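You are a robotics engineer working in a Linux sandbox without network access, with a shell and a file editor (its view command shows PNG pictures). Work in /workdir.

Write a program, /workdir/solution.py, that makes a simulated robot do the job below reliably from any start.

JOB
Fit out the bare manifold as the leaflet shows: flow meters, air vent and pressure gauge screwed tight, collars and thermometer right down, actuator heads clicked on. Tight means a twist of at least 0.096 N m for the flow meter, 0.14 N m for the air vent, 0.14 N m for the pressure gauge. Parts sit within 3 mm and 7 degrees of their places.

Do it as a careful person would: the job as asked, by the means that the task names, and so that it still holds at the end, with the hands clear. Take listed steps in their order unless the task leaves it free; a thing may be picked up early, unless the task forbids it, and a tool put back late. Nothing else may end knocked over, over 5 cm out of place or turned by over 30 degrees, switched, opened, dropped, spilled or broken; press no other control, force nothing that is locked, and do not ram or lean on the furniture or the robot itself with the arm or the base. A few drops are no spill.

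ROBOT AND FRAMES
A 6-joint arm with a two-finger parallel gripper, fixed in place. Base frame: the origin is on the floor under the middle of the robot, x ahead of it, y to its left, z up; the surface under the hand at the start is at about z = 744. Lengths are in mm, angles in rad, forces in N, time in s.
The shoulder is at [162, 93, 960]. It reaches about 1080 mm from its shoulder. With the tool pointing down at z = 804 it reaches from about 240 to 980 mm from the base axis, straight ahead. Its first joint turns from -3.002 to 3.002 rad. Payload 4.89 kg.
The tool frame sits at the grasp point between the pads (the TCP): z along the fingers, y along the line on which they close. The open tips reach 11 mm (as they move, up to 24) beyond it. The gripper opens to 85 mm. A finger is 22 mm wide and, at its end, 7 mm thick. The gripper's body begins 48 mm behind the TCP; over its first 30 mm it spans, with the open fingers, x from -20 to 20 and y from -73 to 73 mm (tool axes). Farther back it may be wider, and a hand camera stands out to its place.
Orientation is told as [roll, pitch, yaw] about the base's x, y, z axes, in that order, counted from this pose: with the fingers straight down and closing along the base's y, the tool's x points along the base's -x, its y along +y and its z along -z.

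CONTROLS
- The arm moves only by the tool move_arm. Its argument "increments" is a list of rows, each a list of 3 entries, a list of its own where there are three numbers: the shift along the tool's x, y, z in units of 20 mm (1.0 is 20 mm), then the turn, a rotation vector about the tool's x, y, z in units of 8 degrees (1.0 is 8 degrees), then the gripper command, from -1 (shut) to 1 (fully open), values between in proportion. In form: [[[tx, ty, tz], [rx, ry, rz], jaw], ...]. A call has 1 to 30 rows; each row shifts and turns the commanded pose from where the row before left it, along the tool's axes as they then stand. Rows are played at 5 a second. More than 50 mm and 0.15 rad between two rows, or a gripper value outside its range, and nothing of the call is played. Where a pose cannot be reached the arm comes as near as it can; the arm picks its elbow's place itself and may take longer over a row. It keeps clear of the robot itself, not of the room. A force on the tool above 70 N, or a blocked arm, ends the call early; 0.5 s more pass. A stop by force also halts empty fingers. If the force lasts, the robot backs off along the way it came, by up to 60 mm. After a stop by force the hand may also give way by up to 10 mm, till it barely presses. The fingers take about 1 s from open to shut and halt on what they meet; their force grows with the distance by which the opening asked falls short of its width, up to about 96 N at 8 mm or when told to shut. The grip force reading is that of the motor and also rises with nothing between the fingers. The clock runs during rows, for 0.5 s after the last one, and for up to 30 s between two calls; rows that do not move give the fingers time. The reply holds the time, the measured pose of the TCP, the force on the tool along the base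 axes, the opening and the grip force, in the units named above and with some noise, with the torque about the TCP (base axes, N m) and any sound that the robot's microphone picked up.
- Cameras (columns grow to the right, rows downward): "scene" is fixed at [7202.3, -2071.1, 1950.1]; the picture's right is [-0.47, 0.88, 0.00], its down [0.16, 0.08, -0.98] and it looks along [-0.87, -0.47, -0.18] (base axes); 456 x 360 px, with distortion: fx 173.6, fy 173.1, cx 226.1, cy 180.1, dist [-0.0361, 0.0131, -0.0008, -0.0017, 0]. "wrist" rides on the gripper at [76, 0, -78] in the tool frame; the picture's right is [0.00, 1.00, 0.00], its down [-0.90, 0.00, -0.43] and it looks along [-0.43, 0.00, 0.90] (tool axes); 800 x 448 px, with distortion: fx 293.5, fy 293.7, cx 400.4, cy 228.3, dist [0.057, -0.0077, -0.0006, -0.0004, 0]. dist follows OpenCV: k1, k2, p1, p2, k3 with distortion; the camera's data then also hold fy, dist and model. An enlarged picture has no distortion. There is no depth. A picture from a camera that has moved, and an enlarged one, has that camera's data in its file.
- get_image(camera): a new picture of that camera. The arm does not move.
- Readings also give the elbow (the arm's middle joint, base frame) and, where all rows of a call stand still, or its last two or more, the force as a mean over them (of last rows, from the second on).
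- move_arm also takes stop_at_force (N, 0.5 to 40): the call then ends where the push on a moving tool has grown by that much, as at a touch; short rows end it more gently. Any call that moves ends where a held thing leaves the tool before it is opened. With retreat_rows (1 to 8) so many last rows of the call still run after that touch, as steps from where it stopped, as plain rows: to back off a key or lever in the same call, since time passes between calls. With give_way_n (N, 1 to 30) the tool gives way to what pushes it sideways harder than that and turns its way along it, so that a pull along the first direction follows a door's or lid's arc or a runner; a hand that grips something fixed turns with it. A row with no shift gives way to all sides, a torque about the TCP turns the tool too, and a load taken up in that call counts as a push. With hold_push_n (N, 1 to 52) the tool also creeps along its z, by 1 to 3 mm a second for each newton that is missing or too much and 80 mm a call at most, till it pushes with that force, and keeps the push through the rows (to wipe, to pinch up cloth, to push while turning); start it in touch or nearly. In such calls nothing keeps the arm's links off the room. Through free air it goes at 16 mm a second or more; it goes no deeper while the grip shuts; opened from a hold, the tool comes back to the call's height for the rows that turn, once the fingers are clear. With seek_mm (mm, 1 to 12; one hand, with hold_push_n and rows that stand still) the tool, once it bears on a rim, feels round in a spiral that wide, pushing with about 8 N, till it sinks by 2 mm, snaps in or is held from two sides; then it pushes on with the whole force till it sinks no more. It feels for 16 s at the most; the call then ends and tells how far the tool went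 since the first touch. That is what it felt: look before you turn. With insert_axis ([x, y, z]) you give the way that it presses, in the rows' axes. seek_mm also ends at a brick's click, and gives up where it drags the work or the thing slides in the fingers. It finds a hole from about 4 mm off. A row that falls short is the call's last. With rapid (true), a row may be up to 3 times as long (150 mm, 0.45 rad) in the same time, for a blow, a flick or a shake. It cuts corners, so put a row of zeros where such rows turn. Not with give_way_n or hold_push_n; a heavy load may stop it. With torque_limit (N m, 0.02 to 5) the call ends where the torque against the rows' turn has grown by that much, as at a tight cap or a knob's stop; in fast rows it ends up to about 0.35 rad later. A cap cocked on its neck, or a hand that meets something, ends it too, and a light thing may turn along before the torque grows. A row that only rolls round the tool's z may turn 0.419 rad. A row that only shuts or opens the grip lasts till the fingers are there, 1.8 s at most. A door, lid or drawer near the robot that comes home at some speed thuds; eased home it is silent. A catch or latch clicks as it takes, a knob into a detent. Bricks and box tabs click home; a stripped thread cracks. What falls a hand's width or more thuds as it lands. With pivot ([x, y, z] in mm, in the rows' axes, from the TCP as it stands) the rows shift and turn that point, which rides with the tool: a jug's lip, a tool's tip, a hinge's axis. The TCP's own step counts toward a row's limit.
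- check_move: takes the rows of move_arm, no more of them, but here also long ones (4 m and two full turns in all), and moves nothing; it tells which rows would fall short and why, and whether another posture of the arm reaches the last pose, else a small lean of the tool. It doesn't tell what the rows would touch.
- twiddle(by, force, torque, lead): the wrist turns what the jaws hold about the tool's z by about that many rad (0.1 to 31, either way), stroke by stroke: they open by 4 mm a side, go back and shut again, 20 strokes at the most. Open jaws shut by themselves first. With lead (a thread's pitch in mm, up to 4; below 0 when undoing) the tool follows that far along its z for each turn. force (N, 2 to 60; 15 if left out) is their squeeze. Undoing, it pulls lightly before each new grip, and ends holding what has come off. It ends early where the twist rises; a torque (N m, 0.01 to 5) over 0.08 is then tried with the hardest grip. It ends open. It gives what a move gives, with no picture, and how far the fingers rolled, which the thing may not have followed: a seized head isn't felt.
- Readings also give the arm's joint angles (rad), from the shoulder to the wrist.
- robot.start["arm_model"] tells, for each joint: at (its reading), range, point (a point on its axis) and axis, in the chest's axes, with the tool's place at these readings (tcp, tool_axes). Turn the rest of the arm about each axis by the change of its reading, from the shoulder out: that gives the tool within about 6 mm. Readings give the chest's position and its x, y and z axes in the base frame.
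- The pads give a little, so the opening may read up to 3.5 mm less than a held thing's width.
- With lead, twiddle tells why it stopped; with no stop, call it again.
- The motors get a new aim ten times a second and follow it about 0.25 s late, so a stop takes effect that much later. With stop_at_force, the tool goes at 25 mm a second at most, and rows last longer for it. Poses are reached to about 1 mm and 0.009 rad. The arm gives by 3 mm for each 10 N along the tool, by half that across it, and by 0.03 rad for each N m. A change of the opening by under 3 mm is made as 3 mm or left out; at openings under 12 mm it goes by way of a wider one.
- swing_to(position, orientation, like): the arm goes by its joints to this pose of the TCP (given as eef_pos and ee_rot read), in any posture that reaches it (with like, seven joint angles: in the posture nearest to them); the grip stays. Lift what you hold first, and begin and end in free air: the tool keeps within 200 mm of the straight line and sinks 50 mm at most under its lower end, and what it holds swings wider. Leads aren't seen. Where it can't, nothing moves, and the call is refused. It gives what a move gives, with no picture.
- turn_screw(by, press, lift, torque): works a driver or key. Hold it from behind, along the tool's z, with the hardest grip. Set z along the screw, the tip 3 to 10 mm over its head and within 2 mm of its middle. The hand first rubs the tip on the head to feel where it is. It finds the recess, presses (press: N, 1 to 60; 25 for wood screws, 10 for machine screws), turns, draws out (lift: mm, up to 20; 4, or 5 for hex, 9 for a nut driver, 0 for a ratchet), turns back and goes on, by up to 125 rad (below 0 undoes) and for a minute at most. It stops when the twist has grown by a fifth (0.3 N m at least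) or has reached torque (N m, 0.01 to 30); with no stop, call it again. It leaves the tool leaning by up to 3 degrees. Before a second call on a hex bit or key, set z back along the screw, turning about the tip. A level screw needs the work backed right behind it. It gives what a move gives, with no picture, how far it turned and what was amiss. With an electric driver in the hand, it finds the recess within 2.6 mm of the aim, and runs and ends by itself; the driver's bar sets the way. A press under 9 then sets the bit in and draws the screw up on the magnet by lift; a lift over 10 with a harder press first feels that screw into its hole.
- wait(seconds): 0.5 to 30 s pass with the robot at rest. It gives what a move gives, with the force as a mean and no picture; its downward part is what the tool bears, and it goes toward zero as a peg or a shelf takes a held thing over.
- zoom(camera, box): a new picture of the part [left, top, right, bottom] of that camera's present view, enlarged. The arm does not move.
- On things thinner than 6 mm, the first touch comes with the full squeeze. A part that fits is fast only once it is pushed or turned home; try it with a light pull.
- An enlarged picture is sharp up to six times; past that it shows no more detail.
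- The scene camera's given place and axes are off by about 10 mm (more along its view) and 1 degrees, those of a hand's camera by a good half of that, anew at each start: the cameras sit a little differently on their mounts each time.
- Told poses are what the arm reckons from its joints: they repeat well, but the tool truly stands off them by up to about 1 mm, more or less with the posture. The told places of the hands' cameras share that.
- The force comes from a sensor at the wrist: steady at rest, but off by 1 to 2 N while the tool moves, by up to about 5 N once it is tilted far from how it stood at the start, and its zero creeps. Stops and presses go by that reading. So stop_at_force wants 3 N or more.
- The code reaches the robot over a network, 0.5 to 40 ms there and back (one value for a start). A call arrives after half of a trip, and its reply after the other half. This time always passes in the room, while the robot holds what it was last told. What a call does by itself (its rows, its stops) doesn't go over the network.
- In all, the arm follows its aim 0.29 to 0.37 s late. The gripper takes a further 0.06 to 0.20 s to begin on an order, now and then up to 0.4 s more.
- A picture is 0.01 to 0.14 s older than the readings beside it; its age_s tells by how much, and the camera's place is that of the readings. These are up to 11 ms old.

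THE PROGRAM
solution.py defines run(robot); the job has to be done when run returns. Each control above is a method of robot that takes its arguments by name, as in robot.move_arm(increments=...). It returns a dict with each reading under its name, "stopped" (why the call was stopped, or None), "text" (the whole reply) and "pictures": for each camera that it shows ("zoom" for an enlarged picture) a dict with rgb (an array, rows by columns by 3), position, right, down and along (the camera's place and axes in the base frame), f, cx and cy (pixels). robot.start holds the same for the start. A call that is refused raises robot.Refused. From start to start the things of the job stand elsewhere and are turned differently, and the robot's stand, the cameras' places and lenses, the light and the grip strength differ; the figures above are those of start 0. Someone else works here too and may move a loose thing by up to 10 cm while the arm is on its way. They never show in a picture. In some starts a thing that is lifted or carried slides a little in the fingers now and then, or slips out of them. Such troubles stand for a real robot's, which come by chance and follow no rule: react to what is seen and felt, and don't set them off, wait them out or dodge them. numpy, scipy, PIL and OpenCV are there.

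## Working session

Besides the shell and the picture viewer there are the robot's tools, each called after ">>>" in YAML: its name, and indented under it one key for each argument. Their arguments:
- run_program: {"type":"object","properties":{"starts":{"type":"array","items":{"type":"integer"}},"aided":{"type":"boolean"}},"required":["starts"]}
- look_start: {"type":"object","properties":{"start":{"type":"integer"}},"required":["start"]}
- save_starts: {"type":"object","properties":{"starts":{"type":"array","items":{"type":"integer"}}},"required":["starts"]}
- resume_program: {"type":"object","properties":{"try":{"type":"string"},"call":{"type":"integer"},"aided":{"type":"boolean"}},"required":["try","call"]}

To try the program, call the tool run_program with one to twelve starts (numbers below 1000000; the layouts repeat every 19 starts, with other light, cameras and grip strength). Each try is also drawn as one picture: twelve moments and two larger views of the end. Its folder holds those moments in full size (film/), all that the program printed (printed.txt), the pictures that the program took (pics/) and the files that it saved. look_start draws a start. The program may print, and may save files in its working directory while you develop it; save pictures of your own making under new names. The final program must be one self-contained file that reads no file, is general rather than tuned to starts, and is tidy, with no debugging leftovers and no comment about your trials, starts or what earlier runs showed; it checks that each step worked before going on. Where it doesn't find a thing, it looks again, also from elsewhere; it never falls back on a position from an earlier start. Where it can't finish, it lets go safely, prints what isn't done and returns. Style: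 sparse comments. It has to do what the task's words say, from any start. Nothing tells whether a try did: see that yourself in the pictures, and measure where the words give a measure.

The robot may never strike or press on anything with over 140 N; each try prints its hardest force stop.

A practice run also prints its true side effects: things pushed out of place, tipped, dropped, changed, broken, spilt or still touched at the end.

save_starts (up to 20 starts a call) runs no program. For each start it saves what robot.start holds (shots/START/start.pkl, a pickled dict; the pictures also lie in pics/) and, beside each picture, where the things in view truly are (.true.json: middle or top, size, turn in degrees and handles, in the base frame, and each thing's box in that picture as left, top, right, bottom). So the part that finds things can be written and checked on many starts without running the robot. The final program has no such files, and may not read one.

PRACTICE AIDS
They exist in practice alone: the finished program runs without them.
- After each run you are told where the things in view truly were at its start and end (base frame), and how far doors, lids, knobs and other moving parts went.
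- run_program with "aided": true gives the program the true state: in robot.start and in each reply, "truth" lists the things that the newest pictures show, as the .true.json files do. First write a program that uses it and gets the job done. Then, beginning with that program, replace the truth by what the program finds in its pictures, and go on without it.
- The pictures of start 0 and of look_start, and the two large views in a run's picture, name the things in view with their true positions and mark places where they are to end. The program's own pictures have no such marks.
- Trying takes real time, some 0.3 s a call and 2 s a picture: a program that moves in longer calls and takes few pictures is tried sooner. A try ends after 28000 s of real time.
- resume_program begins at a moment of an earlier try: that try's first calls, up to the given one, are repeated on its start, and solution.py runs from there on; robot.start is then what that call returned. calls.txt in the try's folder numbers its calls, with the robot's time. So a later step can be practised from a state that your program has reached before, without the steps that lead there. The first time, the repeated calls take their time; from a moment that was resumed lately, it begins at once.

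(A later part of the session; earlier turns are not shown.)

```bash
            hand, wanted = np.r_[hand, held.skin], np.r_[wanted, np.zeros(len(held.skin))]
        for pose in poses:
            if not pose.in_reach:
                return -1
            points, (balls, radii) = pose.place + hand @ pose.axes.T, arm_points(pose)
            least = min(least, 4 * (points[:, 2] - wanted - self.scene.table).min())
            if least > 0:
                near = length(middles - pose.backed(60).place) < sizes + 170
                least = min(least, (distance(points, [solids[0], *compress(solids, near)]) - wanted).min(),
                            (distance(balls, self.scene.fixtures + self.scene.stand) - radii).min())
            if least <= 0:
                break
        return least

    def route(self, goal, held=None, onward=()):
        """Stops on the lowest way to the goal that keeps clear of everything; None if there is none."""
        start, gap = self.arm.aim, width(held) if held else self.arm.opening
        wanted = min(18, self.room([start], gap, held) - 1, self.room([goal], gap, held) - 1)
        front = self.scene.at(0, -130, 0)
        for height, detour in product(self.scene.table + np.array([0, 140, 190, 240, 290, 360]), (False, True)):
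            a, b = (p.shifted(UP * max(height - p.place[2], 0)) for p in (start, goal))
            middle = a.toward(b, .5)
            stops = [a, Pose(np.r_[front[:2], middle.place[2]], middle.axes), b] if detour else [a, b]
            stops = [p for p in stops if min(length(p.place - start.place), length(p.place - goal.place)) > 1] + [goal]
            way = (p for a, b in zip([start] + stops, stops) for p in a.way_to(b, 25, .25))
            if all(self.room([p], gap, held) > max(wanted, 0)
                   or (wanted < 0 and length(p.place[:2] - start.place[:2]) < 1) for p in way):
                if self.arm.can_follow(*stops, *onward):
                    return stops
        return None

    def placings(self, held, target, skip=None):
        """Poses that put the held part on the target, with room to come down and to let go."""
        def room(pose):
            return self.room([pose, pose.backed(30), pose.shifted(25 * UP), pose.shifted(70 * UP)],
                             width(held) + 6, skip=skip)
        return (pose for pose, in cheapest([(strain(p), p) for p in spins(held, target)], room))

    def grasps(self, body, target):
        """(Pose, hold, opening); those from which the part can go straight to the target come first."""
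        options, direct = [], {}
        for cost, slant, held in holds(body.shape, body.scale):
            for pose in spins(held, body):
                if slant not in direct:
                    direct[slant] = slant == 0 or any(self.placings(held, target, body))
                extra = strain(pose) + (0 if direct[slant] else 2)
                options += [(cost + extra + dearer, pose, held, width(body) + spare)
                            for spare, dearer in ((16, 0), (8, .25))]

        def room(pose, held, opening):
            return min(self.room([pose, pose.backed(20), pose.backed(self.HOVER)], opening, skip=body),
                       self.room([pose, pose.shifted(40 * UP)], width(body), skip=body))
        return cheapest(options, room)

    def lay_downs(self, held, spots):
        """(Pose, resting body) for putting the held part on a free spot of the table."""
        options, shape = [], held.shape
        for (rank, spot), lean in product(enumerate(spots), KINDS[shape].lays):
            low = (shape.corners @ [-np.sin(lean * DEG), np.cos(lean * DEG)]).min()
            for yaw in np.arange(-90, 91, 30) * DEG if lean else [0]:
                axis = heading(bearing(-spot) + yaw, lean * DEG)
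                foot = np.r_[(spot - axis * shape.height / 2)[:2], self.scene.table - low * held.scale]
                body = Body(shape, foot, axis, held.scale)
                options += [(strain(p) + lean / 40 + .1 * rank, p, body) for p in spins(held, body)]
        return cheapest(options, lambda pose, _: self.room([pose, pose.backed(40), pose.shifted(40 * UP)],
                                                           width(held) + 12))

    def sweep(self, pose, gap, skip=None):
        """The first pose and the angle of the longest free turn about the tool's own axis."""
        step = 10 * DEG
        poses = [pose.turned(pose.axes[:, 2] * (k * step - pose.roll), pose.place) for k in range(-16, 17)]
        runs = [list(run) for free, run in groupby(poses, lambda p: self.room([p], gap, skip=skip) > 2) if free]
        if not runs or len(max(runs, key=len)) < 4:
            raise Setback('no room to turn the part')
        run = max(runs, key=len)
        return run[0], (len(run) - 1) * step


EOF
cat > h_job.py <<'EOF'
# ---------------------------------------------------------------- the job

class Fitter:
    def __init__(self, robot):
        self.robot, self.arm, self.camera = robot, Arm(robot), Camera()
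        self.scene = self.planner = self.held = None
        self.first_picture, self.first_pose = robot.start['pictures']['wrist'], self.arm.pose
        self.eye = (self.first_picture['position'] - self.first_pose.place) @ self.first_pose.axes
        self.overviews, self.bare_spots = [], []

    # ------------------------------------------------------------ looking

    def view(self, picture):
        pose = self.arm.pose
        corners = np.array([list(product(*box.T)) for box in finger_boxes(self.arm.gap)])
        return View(picture, self.camera, pose.place + corners @ pose.axes.T)

    def look(self):
        self.arm.rest()
        return self.view(self.robot.get_image(camera='wrist')['pictures']['wrist'])

    def zoom(self, point, radius):
        self.arm.rest()
        pose, first = self.arm.pose, View(self.first_picture, self.camera, None)
        point = self.first_pose.place + self.first_pose.axes @ ((point - pose.place) @ pose.axes)
        size = np.array(first.rgb.shape[1::-1])
        half = size * min(radius * first.focal[0] / length(point - first.place) / size[1], .5)
        middle = np.clip(first.project(point), half, size - half)
        box = np.r_[middle - half, middle + half].round().astype(int).tolist()
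        return self.view(self.robot.zoom(camera='wrist', box=box)['pictures']['zoom'])

    def vantage(self, point, away, yaw, tilt):
        """A pose that shows the point clear of the fingers; yaw counts from facing away from the base."""
        axes = pointing(bearing(point - SHOULDER) + yaw * DEG, tilt * DEG)
        return Pose(point - axes @ (away * heading(np.pi, 11 * DEG) + self.eye), axes)

    def go(self, *choices):
        """Goes to the first of these poses that there is a clear way to; tells whether there was one."""
        for goal in choices:
            if self.planner:
                clear = self.planner.room([goal], self.arm.gap, self.held) > 10
                stops = clear and self.planner.route(goal, self.held)
            else:
                stops = goal.in_reach and self.arm.can_follow(goal) and [goal]
            if stops:
                self.arm.move(*stops)
                return True
        return False

    def look_round(self, point, away, angles=((-55, 10), (0, -18), (55, 10))):
        return [self.look() for yaw, tilt in angles
                if self.go(*(self.vantage(point, away + more, yaw, tilt + lean)
                             for more, lean in ((0, 0), (60, 0), (30, 12), (30, -12), (60, 25))))]

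    def sightings(self):
        """Yields rough finds of the manifold, going on to wherever the most brass and wood shows."""
        grid = lattice([300, 0, ROUGH_TABLE_HEIGHT + 40], 700, 20)
        untried = (abs(length(grid[..., :2]) - 570) < 130) & (grid[..., 0] > 150)
        yellow, spot = np.zeros(untried.shape, np.float32), self.arm.pose.place
        while untried.any():
            if self.go(Pose(np.r_[spot[:2], ROUGH_TABLE_HEIGHT + 390], pointing(bearing(spot)))):
                view = self.look()
                mouths, score = find_manifold([view], spot, 500, [ROUGH_TABLE_HEIGHT])
                if score > .25:
                    yield mouths
                pixels = view.project(grid)
                red, green, blue = cv2.split(np.exp(view.tones(pixels)))
                yellow = np.maximum(yellow, (np.minimum(red, green) - blue) * view.shows(pixels))
            untried &= length((grid - spot)[..., :2]) > 170
            spot = grid[untried][(blur(yellow, 3) - length(grid - spot) / 300)[untried].argmax()].astype(float)

    def survey(self):
        """Finds the manifold, calibrates the camera on the way, and lists the loose parts."""
        for mouths in self.sightings():
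            rough = Scene(mouths)
            middle = rough.at(0, -45, 100)
            ends = sorted((rough.at(x, -45, 0) for x in (-310, 330)), key=lambda p: length(p - self.arm.pose.place))
            views, close = self.look_round(ends[0], 440), []
            views += self.look_round(rough.at(0, -45, 0), 460, ((35, 0), (0, 20), (-35, 0)))
            for yaw, tilt in ((-60, 20), (0, -20), (60, 20)):
                if self.go(self.vantage(middle, 310, yaw, tilt), self.vantage(middle, 310, yaw, tilt / 2)):
                    views.append(self.look())
                    close.append(self.zoom(middle, 115))
            views += self.look_round(ends[1], 440, ((55, 10), (0, -18), (-55, 10)))
            self.camera.balance(views)
            points = self.camera.calibrate(views)
            mouths, score = find_manifold(best_views(views, middle, 5), middle, 220,
                                          ROUGH_TABLE_HEIGHT + np.arange(-36, 37, 4))
            if score > .3:
                self.scene = Scene(fit(mouths, close, (2, 1.5, 1), (5, 5, 5, 0, 0, .05, .03)))
                self.scene.find_stand(points)
                self.planner, self.overviews = Planner(self.arm, self.scene), views
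                self.scene.admit([body for shape, end in product(KINDS, ends) for body in
                                  find_parts(shape, views, self.scene, end, 340, not KINDS[shape].twist)])
                self.bare_spots = [b.middle for b in self.scene.loose]
                return
        raise Setback('the manifold is nowhere to be seen')

    def search(self, shape, point, reach=240):
        """Looks afresh at the surroundings of the point, for this part above all."""
        point = np.r_[point[:2], self.scene.table]
        self.arm.grip(OPEN)
        views = self.look_round(point, 370, ((-60, 12), (0, -20), (60, 12), (0, 15)))
        if len(views) < 2:
            return
        self.overviews = views + [v for v in self.overviews if length((v.place - point)[:2]) > 250][:9]
        before = self.scene.loose
        self.scene.loose = [b for b in before if length(b.middle - point) > reach - 50]
        self.scene.admit([body for other in KINDS if self.scene.lacking(other) for body in
                          find_parts(other, views, self.scene, point, reach, other is shape or not KINDS[other].twist)])
        self.scene.admit([b for b in before if b.shape is not shape])

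    def inspect(self, body):
        """The body as two close looks show it, with those looks; None if it is not there."""
        close = [self.zoom(body.middle, 60) for yaw, tilt in ((-35, 12), (35, -2))
                 if self.go(*(self.vantage(body.middle, away, yaw, tilt + lean)
                              for away, lean in ((240, 0), (300, 0), (300, 12), (300, -15), (380, 5))))]
        if not close:
            raise Setback('no place to look at the part from')
        guesses = [body] + rest_guesses(body, close, self.scene)
        views = close + best_views(self.overviews, body.middle, 3)
        best = max((settle(g, views, (4, 3, 2, 1.5, 1), close) for g in guesses), key=lambda b: b.score)
        return (best if best.score > .25 else None), close

    def locate(self, shape):
        """A loose part of this shape, seen from close by."""
        places = [self.scene.at(x, y, 0) for x, y in
                  ((330, -60), (-330, -40), (0, -110), (380, 170), (520, -60), (0, 60), (-380, 170))]
        if shape in (METER, COLLAR):
            places.insert(0, places.pop(1))
        for _ in range(len(places) + 4):
            known = [b for b in self.scene.loose if b.shape is shape]
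            if known:
                old = max(known, key=lambda b: distance(b.skin, self.scene.solids(b)).min())
                body, close = self.inspect(old)
                self.scene.loose.remove(old)
                if body:
                    self.scene.loose.append(body)
                    return body, close
                self.search(shape, old.middle)
                self.scene.loose = [b for b in self.scene.loose
                                    if b.shape is not shape or length(b.middle - old.middle) > 4]
            elif places:
                self.search(shape, places.pop(0))
        raise Setback('the part is nowhere to be seen')

    # ------------------------------------------------------------ handling

    def check_hold(self):
        slack = self.arm.opening > 0 and self.arm.gap < self.arm.opening + 1.2
        if slack or not width(self.held) - 5 < self.arm.gap < 2.2 * self.held.shape.radius * self.held.scale + 1:
            raise Setback('the part is not between the fingers')

    def pick(self, body, close, target):
        """Takes the part up, after a last look from just before it."""
        for pose, held, opening in islice(self.planner.grasps(body, target), 25):
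            stops = self.planner.route(pose.backed(Planner.HOVER), onward=[pose, pose.shifted(40 * UP)])
            if stops:
                break
        else:
            raise Setback('the part cannot be reached')
        self.arm.opening = opening
        self.arm.move(*stops)
        view = self.zoom(body.middle, 50)
        fresh = settle(body, close + [view], (2, 1.5, 1), [view])
        if fresh.score < .2 or length(fresh.middle - body.middle) > 3:
            raise Setback('the part is no longer where it was')
        pose = pose.bringing(held, fresh)
        if self.arm.feel(pose, 7) and length(self.arm.pose.place - pose.place) > 2.5:
            raise Setback('the fingers met something')
        self.arm.grip(width(body) - 4.5 if body.shape is COLLAR else 0)
        self.held = held
        self.scene.loose.remove(body)
        self.check_hold()
        self.arm.move(pose.shifted(40 * UP), stride=10)
        self.check_hold()

    def look_at_held(self):
        """Measures how the part now sits in the fingers; tells whether it has slid."""
        self.check_hold()
        view = self.zoom(self.arm.pose.carries(self.held).middle, 55)
        pose = self.arm.pose
        seen = find_in_hand(pose.carries(self.held), view, pose.axes)
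        if seen.score < .2:
            raise Setback('the part is not seen between the fingers')
        seen = seen.moved(-pose.place).moved(0, pose.axes.T)
        slid = length(seen.foot - self.held.foot) > 1.5 or angle(seen.axis, self.held.axis) > 3 * DEG
        if slid:
            self.held = seen
        return slid

    def let_go(self, spare):
        """Opens the fingers by this much and draws them back."""
        self.arm.grip(self.arm.gap + spare)
        self.held = None
        self.arm.anchor()
        self.arm.move(self.arm.aim.backed(65), stride=14)

    def lay_down(self):
        """Puts the held part on the freest spot among those where the table is known to be."""
        scene = self.scene
        known = np.array(self.bare_spots + [scene.at(x, y, 0) for x in (-172, 172) for y in (-148, 54)])
        grid = lattice(scene.origin + 15 * UP, 600, 10)
        free = np.minimum(distance(grid.reshape(-1, 3), scene.solids()).reshape(grid.shape[:2]), 75)
        inside = -(ConvexHull(known[:, :2]).equations @ np.dstack([grid[..., :2], 1 + 0 * free])[..., None]).max((2, 3))
        merit = np.float32((free + np.minimum(inside, 30) / 2 - abs(length(grid[..., :2]) - 660) / 15 + 50)
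                           * (inside > 0) * (free > 35))
        for pose, body in islice(self.planner.lay_downs(self.held, grid[peaks(merit, 3, 4)].astype(float)), 20):
            stops = self.planner.route(pose.shifted(25 * UP), self.held, [pose])
            if stops:
                self.arm.move(*stops, stride=30)
                self.arm.feel(pose.shifted(-2 * UP), 4, 2)
                self.let_go(12)
                scene.loose.append(body)
                return body
        raise Setback('no free spot to put the part down')

    def bring(self, target, mouth):
        """Carries the held part to just above its place; tells whether it is held fit for that."""
        lift = mouth.foot[2] - target.foot[2] + 14 + (66 * target.scale if target.shape is COLLAR else 0)
        for _ in range(4):
            for pose in islice(self.planner.placings(self.held, target), 8):
                if KINDS[target.shape].twist and pose.tilt < 4 * DEG:
                    pose = self.planner.sweep(pose, width(target) + 12)[0].bringing(self.held, target)
                stops = self.planner.route(pose.shifted(lift * UP), self.held, [pose])
                if stops:
                    break
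            else:
                return False
            self.arm.move(*stops, stride=30)
            if not self.look_at_held():
                break
        return True

    def height_over(self, target):
        return self.arm.pose.carries(self.held).foot[2] - target.foot[2]

    def enter(self, target, mouth):
        """Lowers the held part until it has found its way in."""
        self.arm.tare()
        goal = self.arm.aim.bringing(self.held, target)
        entered = mouth.foot[2] - target.foot[2] - KINDS[target.shape].entry
        if target.shape is COLLAR:
            self.arm.feel(goal.shifted(16 * UP), 5, 4)
        for _ in range(3):
            self.arm.feel(goal.shifted(-1.5 * UP), 5, 1.8)
            if self.height_over(target) < entered:
                return
            self.arm.play([self.arm.aim] * 4, hold_push_n=9, seek_mm=4, insert_axis=(-self.arm.aim.axes[2]).tolist())
            self.check_hold()
            if self.height_over(target) < entered:
                return
            goal = self.arm.aim.shifted(-UP * self.height_over(target))
        raise Setback('the part does not go in')

    def ease(self):
        for _ in range(4):
            if length(self.arm.force) > 7:
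                self.arm.bear_down(2)

    def screw_in(self, target):
        """Turns the part stroke by stroke until it takes well over the twist that it needs."""
        arm, kind = self.arm, KINDS[target.shape]
        straight = holds(target.shape, target.scale)[0][2]
        seated = Pose(target.foot, pointing(bearing(target.foot))).bringing(straight, target)
        start, stroke = self.planner.sweep(seated, width(target) + 12)
        height, turned, stalls = self.height_over(target), 0., 0
        regrip = self.held is not straight or abs(arm.aim.roll - start.roll) > .05
        while turned < 30 and stalls < 3:
            if regrip:
                self.ease()
                arm.grip(width(target) + 12)
                if arm.aim.tilt > 4 * DEG:
                    arm.move(arm.aim.backed(60), start.shifted(80 * UP), stride=15)
                arm.move(start.shifted(height * UP), stride=10)
                arm.grip(0)
                self.held = straight
                self.check_hold()
            regrip, first, idle = True, arm.aim, arm.reading['torque'][2]
            angles = [0]
            while angles[-1] < stroke:
                angles.append(min(angles[-1] + (.4 if turned + angles[-1] < 14 else .1), stroke))
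            stopped = arm.play([first.turned(a * first.axes[:, 2], first.place).backed(-LEAD * a / (2 * np.pi))
                                for a in angles[1:]], torque_limit=2.2 * kind.twist)
            self.check_hold()
            done = arm.pose.roll - first.roll
            turned, height = turned + done, max(height - LEAD * done / (2 * np.pi), 0)
            if stopped:
                if abs(arm.reading['torque'][2] - idle) > 1.5 * kind.twist and height < 2.2:
                    return
                stalls += 1
        raise Setback('the part does not come tight')

    def push_home(self, target):
        """Presses, harder each time, until the part is down or has clicked."""
        self.arm.clicked = False
        for force in (12, 24, 34, 42, 48, 52, 55, 55, 55, 55):
            self.arm.bear_down(force)
            self.check_hold()
            if self.arm.clicked or self.height_over(target) < (-2.5 if target.shape is HEAD else 1.2):
                return

    def press_down(self, target):
        """Presses a part that stands too high home with the fingertips."""
        gap = KINDS[target.shape].shoulder[0] * target.scale
        self.arm.grip(gap)
        self.held = Body(target.shape, UP * (tip_reach(gap) + KINDS[target.shape].shoulder[1] * target.scale),
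                         -UP, target.scale)

    def seen_over(self, target):
        """How far above its seat a look shows the part; None if it is not on its mouth."""
        view = self.zoom(target.middle, 55)
        shifts = np.arange(-3, 22, .5)[:, None] * UP
        body = target.moved(shifts[np.prod(agreement([target], [view], shifts)[:2], 0).argmax()])
        body = fit([body], [view], (1.5, 1), (.25, .25, 4, 0, 0, 0, 0))[0]
        return body.foot[2] - target.foot[2] if np.prod(agreement([body], [view])[:2]) > .2 else None

    def fit_part(self, shape, index):
        target, mouth = self.scene.seat(shape, index), self.scene.mouths[index]
        for _ in range(4):
            self.pick(*self.locate(shape), target)
            if self.bring(target, mouth):
                break
            self.lay_down()
        else:
            raise Setback('the part cannot be turned upright')
        self.enter(target, mouth)
        if KINDS[shape].twist:
            self.screw_in(target)
        else:
            self.push_home(target)
        self.ease()
        self.let_go(7)
        over = self.seen_over(target)
        self.scene.fitted.append(target)

    def work(self):
        self.survey()
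        for shape, kind in KINDS.items():
            for index in kind.mouths:
                self.fit_part(shape, index)


def run(robot):
    Fitter(robot).work()
EOF
python - <<'EOF'
s=open('a_head.py').read()
s=s.replace("from collections","import re\nfrom collections").replace("import cached_property","import cached_property, lru_cache").replace("combinations, permutations, product","combinations, compress, groupby, islice, permutations, product").replace("from scipy.spatial.transform","from scipy.spatial import ConvexHull\nfrom scipy.spatial.transform")
open('a_head.py','w').write(s)
s=open('c_shapes.py').read()
a=s.index("@dataclass(eq=False)\nclass Kind")
s=s[:a]+'''@dataclass(eq=False)
class Kind:
    name: str
    mouths: tuple        # where on the manifold it belongs
    mark: tuple          # height and radius of a piece whose colour stands out from wood and brass
    rests: tuple         # leans, in degrees, at which it may be found
    lays: tuple          # leans at which it can be put down
    grip: tuple          # lower end, upper end and radius of the band that the pads take
    tips: tuple          # heights for the fingertips in a grip from straight above
    sunk: float          # how far below the mouth its foot ends
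    entry: float         # how far below the mouth its foot is once it has found its way in
    stored: float = 0.   # height of its foot when it stands in a block
    twist: float = 0.    # N m that count as tight
    shoulder: tuple = ()


KINDS = {
    METER: Kind('flow meter', (0, 1, 2), mark=(46, 8), rests=(92,), lays=(92,), grip=(21.7, 32, 9.8),
                tips=(23.4,), sunk=9.9, entry=3, stored=19, twist=.096),
    COLLAR: Kind('collar', (0, 1, 2), mark=(9, 14), rests=(0, 90), lays=(0,), grip=(0, 13.1, 15),
                 tips=(3, 5), sunk=-11.8, entry=-19),
    VENT: Kind('air vent', (3,), mark=(64.5, 4.5), rests=(88,), lays=(88,), grip=(48, 58.3, 16.5),
               tips=(36,), sunk=9.9, entry=3, stored=19, twist=.14),
    GAUGE: Kind('pressure gauge', (4,), mark=(30, 18), rests=(0, 52, 90, 180), lays=(52, 90), grip=(19, 39, 20),
                tips=(20,), sunk=9.9, entry=3, stored=19, twist=.14),
    THERMOMETER: Kind('thermometer', (5,), mark=(29, 13), rests=(0, 35, 60, 92, 180), lays=(60, 85, 95),
                      grip=(24.3, 35.3, 16.9), tips=(21, 26, 29.5), sunk=23.5, entry=6, stored=5.5),
    HEAD: Kind('actuator head', (7, 8, 6), mark=(26, 20), rests=(0, 90, 170), lays=(0, 90), grip=(10.2, 44.5, 19.8),
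               tips=(20,), sunk=9, entry=-2.5)}
LEAD = 1.5  # of the threads


'''
s=s.replace("np.array([r + max(dr, 0), 99, dz / 2])","np.array([r + max(dr, 0), r, dz / 2])")
s=s.replace('''    @property
    def skin(self):
        return self.foot''','''    @cached_property
    def skin(self):
        return self.foot''')
open('c_shapes.py','w').write(s)
s=open('f_scene.py').read()
s=s.replace("def __init__(self, mouths, points):","def __init__(self, mouths):").replace("        self.stand = self.find_stand(points)\n","").replace("self.blocks, self.loose, self.fitted = {}, [], []","self.stand, self.blocks, self.loose, self.fitted = [], {}, [], []")
s=s.replace("            return []\n","            return\n").replace('''        return [(base + 160 * axes[:, 0], axes, (165, 240, 4), False),
                (base + 175 * level[:, 0], level, (30, 240, 280), False)]''','''        self.stand = [(base + 160 * axes[:, 0], axes, np.array([165, 240, 4]), False),
                      (base + 175 * level[:, 0], level, np.array([30, 240, 280]), False)]''')
open('f_scene.py','w').write(s)
s=open('d_fit.py').read()
s=s.replace("def fit(bodies, views, windows, freedom):","def fit(bodies, views, windows, freedom, axes=np.eye(3)):").replace("shifts along x, y, z, turns about them","shifts along the axes, turns about them")
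s=s.replace("rows.append(np.c_[normals, np.cross(points - about, normals), ((points - about) * normals).sum(1)])","rows.append(np.c_[normals @ axes, np.cross(points - about, normals) @ axes,\n                              ((points - about) * normals).sum(1)])")
s=s.replace("b.moved(move[:3], turn(move[3:6]), about","b.moved(axes @ move[:3], turn(axes @ move[3:6]), about")
a=s.index("def settle")
s=s[:a]+'''def settle(body, views, windows, judges=None):
    """The body fitted to the views and scored by the judges among them."""
    body = fit([body], views, windows, (6, 6, 6, .2, .2, .2, 0))[0]
    if body.shape is COLLAR and body.axis[2] < 0:
        body = replace(body, foot=body.top, axis=-body.axis)
    if angle(body.axis, UP) < (5 if body.shape is COLLAR else 2.5) * DEG:
        body = replace(body, foot=body.middle - UP * length(body.middle - body.foot), axis=UP)
        body = fit([body], views, windows[-1:], (6, 6, 6, 0, 0, 0, 0))[0]
    return replace(body, score=np.prod(agreement([body], judges or views)))


def guesses_at(shape, scale, mark, lean, views):
    """The two best ways for a part to lie at this lean with its mark near the point."""
    shifts, tried = lattice([0, 0, 0], 10, 2).reshape(-1, 3), []
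    for yaw in np.linspace(0, 2 * np.pi, 1 + int(15 * np.sin(lean)), endpoint=False):
        axis = heading(yaw, lean)
        body = Body(shape, mark - axis * scale * KINDS[shape].mark[0], axis, scale)
        score = np.prod(agreement([body], views, shifts), 0)
        tried.append(replace(body.moved(shifts[score.argmax()]), score=score.max()))
    return sorted(tried, key=lambda b: -b.score)[:2]


def mark_height(shape, lean):
    return KINDS[shape].mark[0] * np.cos(lean) - (shape.corners @ [-np.sin(lean), np.cos(lean)]).min()


def rest_guesses(body, views, scene):
    ground = scene.ground(body.at(KINDS[body.shape].mark[0])[None])[0]
    return [guess for lean in np.array(KINDS[body.shape].rests) * DEG for guess in
            guesses_at(body.shape, body.scale, ground + UP * body.scale * mark_height(body.shape, lean), lean, views)]


def find_parts(shape, views, scene, middle, reach, fallen):
    """Likely places of this part about `middle`: in its block and, if `fallen`, anywhere else."""
    kind, step, scale = KINDS[shape], 3, scene.scale
    table = lattice([*middle[:2], scene.table], reach, step)
    rests = [(0, table + UP * kind.stored * scale)] if kind.stored else []
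    rests += [(lean * DEG, scene.ground(table)) for lean in kind.rests if fallen]
    guesses = []
    for lean, ground in rests:
        marks = np.float32(ground + UP * scale * mark_height(shape, lean))
        marks = marks[peaks(standing_out(views, marks, kind.mark[1] / step, shape), 4, 80, .003)]
        for mark in marks[distance(marks, scene.fixtures) > 3][:14 if lean else 40]:
            guesses += guesses_at(shape, scale, mark, lean, best_views(views, mark, 3))
    return [settle(b, best_views(views, b.middle, 5), (4, 3, 2, 1.5))
            for b in sorted(guesses, key=lambda b: -b.score)[:30]]


def find_in_hand(body, view, axes):
    """The held body, which can only have slid and turned in the plane of the pads."""
    shifts = lattice([0, 0, 0], 15, 1.5).reshape(-1, 3)[:, [0, 2, 1]] @ axes.T
    grip, guesses = body.at(np.mean(KINDS[body.shape].grip[:2])), []
    for swing in np.arange(-42, 43, 6) * DEG:
        guess = body.moved(0, turn(swing * axes[:, 1]), grip)
        score = np.prod(agreement([guess], [view], shifts)[:2], 0)
        guesses.append(replace(guess.moved(shifts[score.argmax()]), score=score.max()))
    fits = [fit([guess], [view], (2.5, 1.5, 1, .7), (3, .7, 3, 0, .15, 0, 0), axes)[0]
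            for guess in [body] + sorted(guesses, key=lambda b: -b.score)[:4]]
    fits = [replace(b, score=np.prod(agreement([b], [view])[:2])) for b in fits]
    return max(fits, key=lambda b: b.score + .03 * (b is fits[0]))


'''
open('d_fit.py','w').write(s)
EOF
cat > z_debug.py <<'EOF'


# ================= development logging
import pickle, time, traceback
np.set_printoptions(precision=1, suppress=True, linewidth=220)
cv2.setNumThreads(1)
_LOG = open('log.txt', 'w'); _PICS = []; _S = dict(n=0, truth=[], f=None)
def say(*a):
    f = _S['f']
    print('%4d %6.1f' % (_S['n'], f.arm.reading['clock'] if f else 0), *a, file=_LOG, flush=True)
def _d(x):
    if isinstance(x, Body):
        s = '<%s %s lean %.0f az %.0f s%.2f' % (KINDS[x.shape].name.split()[-1] if x.shape in KINDS else 'mouth', x.middle, angle(x.axis, UP) / DEG, bearing(x.axis) / DEG, x.score)
        T = [t for t in _S['truth'] if x.shape in KINDS and t['name'].endswith(KINDS[x.shape].name)]
        if T and x.score:
            t = min(T, key=lambda t: length(t['centre'] - x.middle)); s += ' err %s tilt %s' % (x.middle - t['centre'], t['tilt'])
        return s + '>'
    if isinstance(x, Shape): return KINDS[x].name
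    if isinstance(x, Pose): return '(%s tilt %.0f roll %.0f)' % (x.place, x.tilt / DEG, x.roll / DEG)
    if isinstance(x, View): return 'V%d' % x.no
    if isinstance(x, (list, tuple)): return '[' + ' '.join(_d(y) for y in x) + ']'
    if isinstance(x, float): return '%.2f' % x
    return str(x).replace('\n', '')
def _wrap(owner, name, args=True):
    fn = getattr(owner, name) if owner else globals()[name]
    def w(*a, **k):
        t = time.process_time(); sh = _d(a[1:] if owner else a[:1]) if args else ''
        if owner is Fitter: say('>', name, sh)
        try: r = fn(*a, **k)
        except Setback as e: say('!!', name, e); raise
        if r is not None: say('<', name, _d(r), 'cpu %.1f' % (time.process_time() - t))
        return r
    setattr(owner, name, w) if owner else globals().__setitem__(name, w)
for _n in 'survey search inspect pick look_at_held lay_down bring enter screw_in push_home press_down seen_over fit_part recover'.split():
    if hasattr(Fitter, _n): _wrap(Fitter, _n, _n in ('search', 'inspect', 'fit_part'))
_wrap(None, 'find_in_hand', False)
_admit = Scene.admit
def admit(self, g):
    _admit(self, g)
    for b in self.loose: say('   ', _d(b))
Scene.admit = admit
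_view = Fitter.view
def view(self, pic):
    v = _view(self, pic); v.no = len(_PICS); q = dict(pic); q['rgb'] = cv2.imencode('.png', pic['rgb'])[1]
    h = self.held
    _PICS.append(dict(name='', pic=q, p=self.arm.pose.place, R=self.arm.pose.axes, gap=self.arm.gap, truth=_S['last'], call=_S['n'], held=h and (KINDS[h.shape].name, h.foot, h.axis)))
    say('  pic', v.no)
    return v
Fitter.view = view
class _Robot:
    def __init__(s, r): s.r = r; s.start = r.start; s.Refused = r.Refused
    def __getattr__(s, name):
        def call(**k):
            r = getattr(s.r, name)(**k); _S['n'] += 1
            if name in ('zoom', 'get_image'):
                _S['last'] = r.get('truth')
                for t in r.get('truth') or []:
                    _S['truth'] = [u for u in _S['truth'] if u['name'] != t['name'] or length(np.array(u['centre']) - t['centre']) > 25] + [t]
            if name == 'move_arm':
                extra = [l[:70] for l in r['text'].split('\n') if not l.startswith(('clock', 'eef_pos', 'ee_rot', 'contact_force:', 'torque', 'finger_gap', 'grasp_force', 'joint', 'elbow', 'chest', 'mean'))]
                say('      mv', len(k['increments']), *['%s=%.2g' % (a[:6], b) for a, b in k.items() if np.isscalar(b)], r['eef_pos'], 'q6 %.2f' % r['joint angles'][-1], 'F', np.array(r['contact_force']) - _S['f'].arm.force_zero, 'Tz', r['torque'][2], 'gap', r['finger_gap'], round(r['grasp_force']), *extra)
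            if name == 'check_move' and r.get('would fall short'): say('      short', str(r['would fall short'])[:150])
            return r
        return call
_init = Fitter.__init__
def init(self, robot):
    _init(self, robot); _S['f'] = self
Fitter.__init__ = init
_run = run
def run(robot):
    try: _run(_Robot(robot))
    except Exception: say(traceback.format_exc()); print(traceback.format_exc()[-300:])
    f = _S['f']; sc = f.scene
    pickle.dump(_PICS, open('log.pkl', 'wb'))
    if sc: pickle.dump(dict(cam=f.camera.__dict__, o=sc.origin, A=sc.axes, s=sc.scale, stand=sc.stand), open('cal.pkl', 'wb'))
    import resource
    print('fitted', len(sc.fitted) if sc else None, 'cpu', round(time.process_time()), 'MB', resource.getrusage(0).ru_maxrss // 1024)
EOF
cat > ../build.sh <<'EOF'
#!/bin/bash
cd /workdir; cat src/[a-y]_*.py > solution.py; [ "$1" = final ] || cat src/z_debug.py >> solution.py; python -m py_compile solution.py && rm -rf __pycache__ && wc -l solution.py
EOF
chmod +x ../build.sh; ../build.sh; (sleep 45; ps aux --sort=-rss | head -5 | cut -c1-160 > /tmp/ps.txt) > /dev/null 2>&1 &
```

```text
1468 solution.py
```

>>> run_program:
  starts: [21]
  aided: true

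```text
start 21: the program ran to its end; ended at 1065 s after 594 calls; force stops 0; side effects: none; picture: runs/013_start21/film.png
truly, at the start (base frame, mm): locking collar middle [759.0, -128.0, 741.0], turned -36.0 degrees; locking collar middle [715.0, -100.0, 741.0], turned -102.0 degrees; locking collar middle [896.0, -206.0, 741.0], turned 156.0 degrees; dial thermometer middle [265.0, -579.0, 753.0], turned -30.0 degrees; flow meter middle [658.0, -156.0, 789.0], turned -150.0 degrees; actuator head middle [271.0, -664.0, 761.0], turned -141.0 degrees; flow meter middle [691.0, -213.0, 789.0], turned -150.0 degrees; actuator head middle [369.0, -685.0, 754.0], turned -73.0 degrees; flow meter middle [724.0, -271.0, 789.0], turned -150.0 degrees; actuator head middle [513.0, -848.0, 754.0], turned 20.0 degrees; air vent middle [413.0, -613.0, 788.0], turned -152.0 degrees; pressure gauge middle [379.0, -549.0, 774.0], turned -152.0 degrees; flow meter block middle [691.0, -213.0, 749.0], turned -60.0 degrees
truly, at the end (base frame, mm): locking collar middle [625.0, -471.0, 864.0], turned -93.0 degrees; locking collar middle [590.0, -510.0, 864.0], turned -164.0 degrees; locking collar middle [660.0, -429.0, 864.0], turned -179.0 degrees; dial thermometer middle [699.0, -386.0, 854.0], turned -38.0 degrees; flow meter middle [590.0, -511.0, 871.0], turned 139.0 degrees; actuator head middle [516.0, -446.0, 837.0], turned -159.0 degrees; flow meter middle [625.0, -470.0, 871.0], turned -110.0 degrees; actuator head middle [587.0, -365.0, 837.0], turned 88.0 degrees; flow meter middle [660.0, -430.0, 871.0], turned -136.0 degrees; actuator head middle [551.0, -407.0, 839.0], turned 54.0 degrees; air vent middle [548.0, -558.0, 870.0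], turned 74.0 degrees; pressure gauge middle [472.0, -497.0, 826.0], turned -120.0 degrees; flow meter block middle [691.0, -213.0, 749.0], turned -60.0 degrees; gauge block middle [379.0, -549.0, 749.0], turned -62.0 degrees; leaflet middle [912.0, -502.0, 870.0], turned -152.0 degrees
fitted 12 cpu 40 MB 287
```

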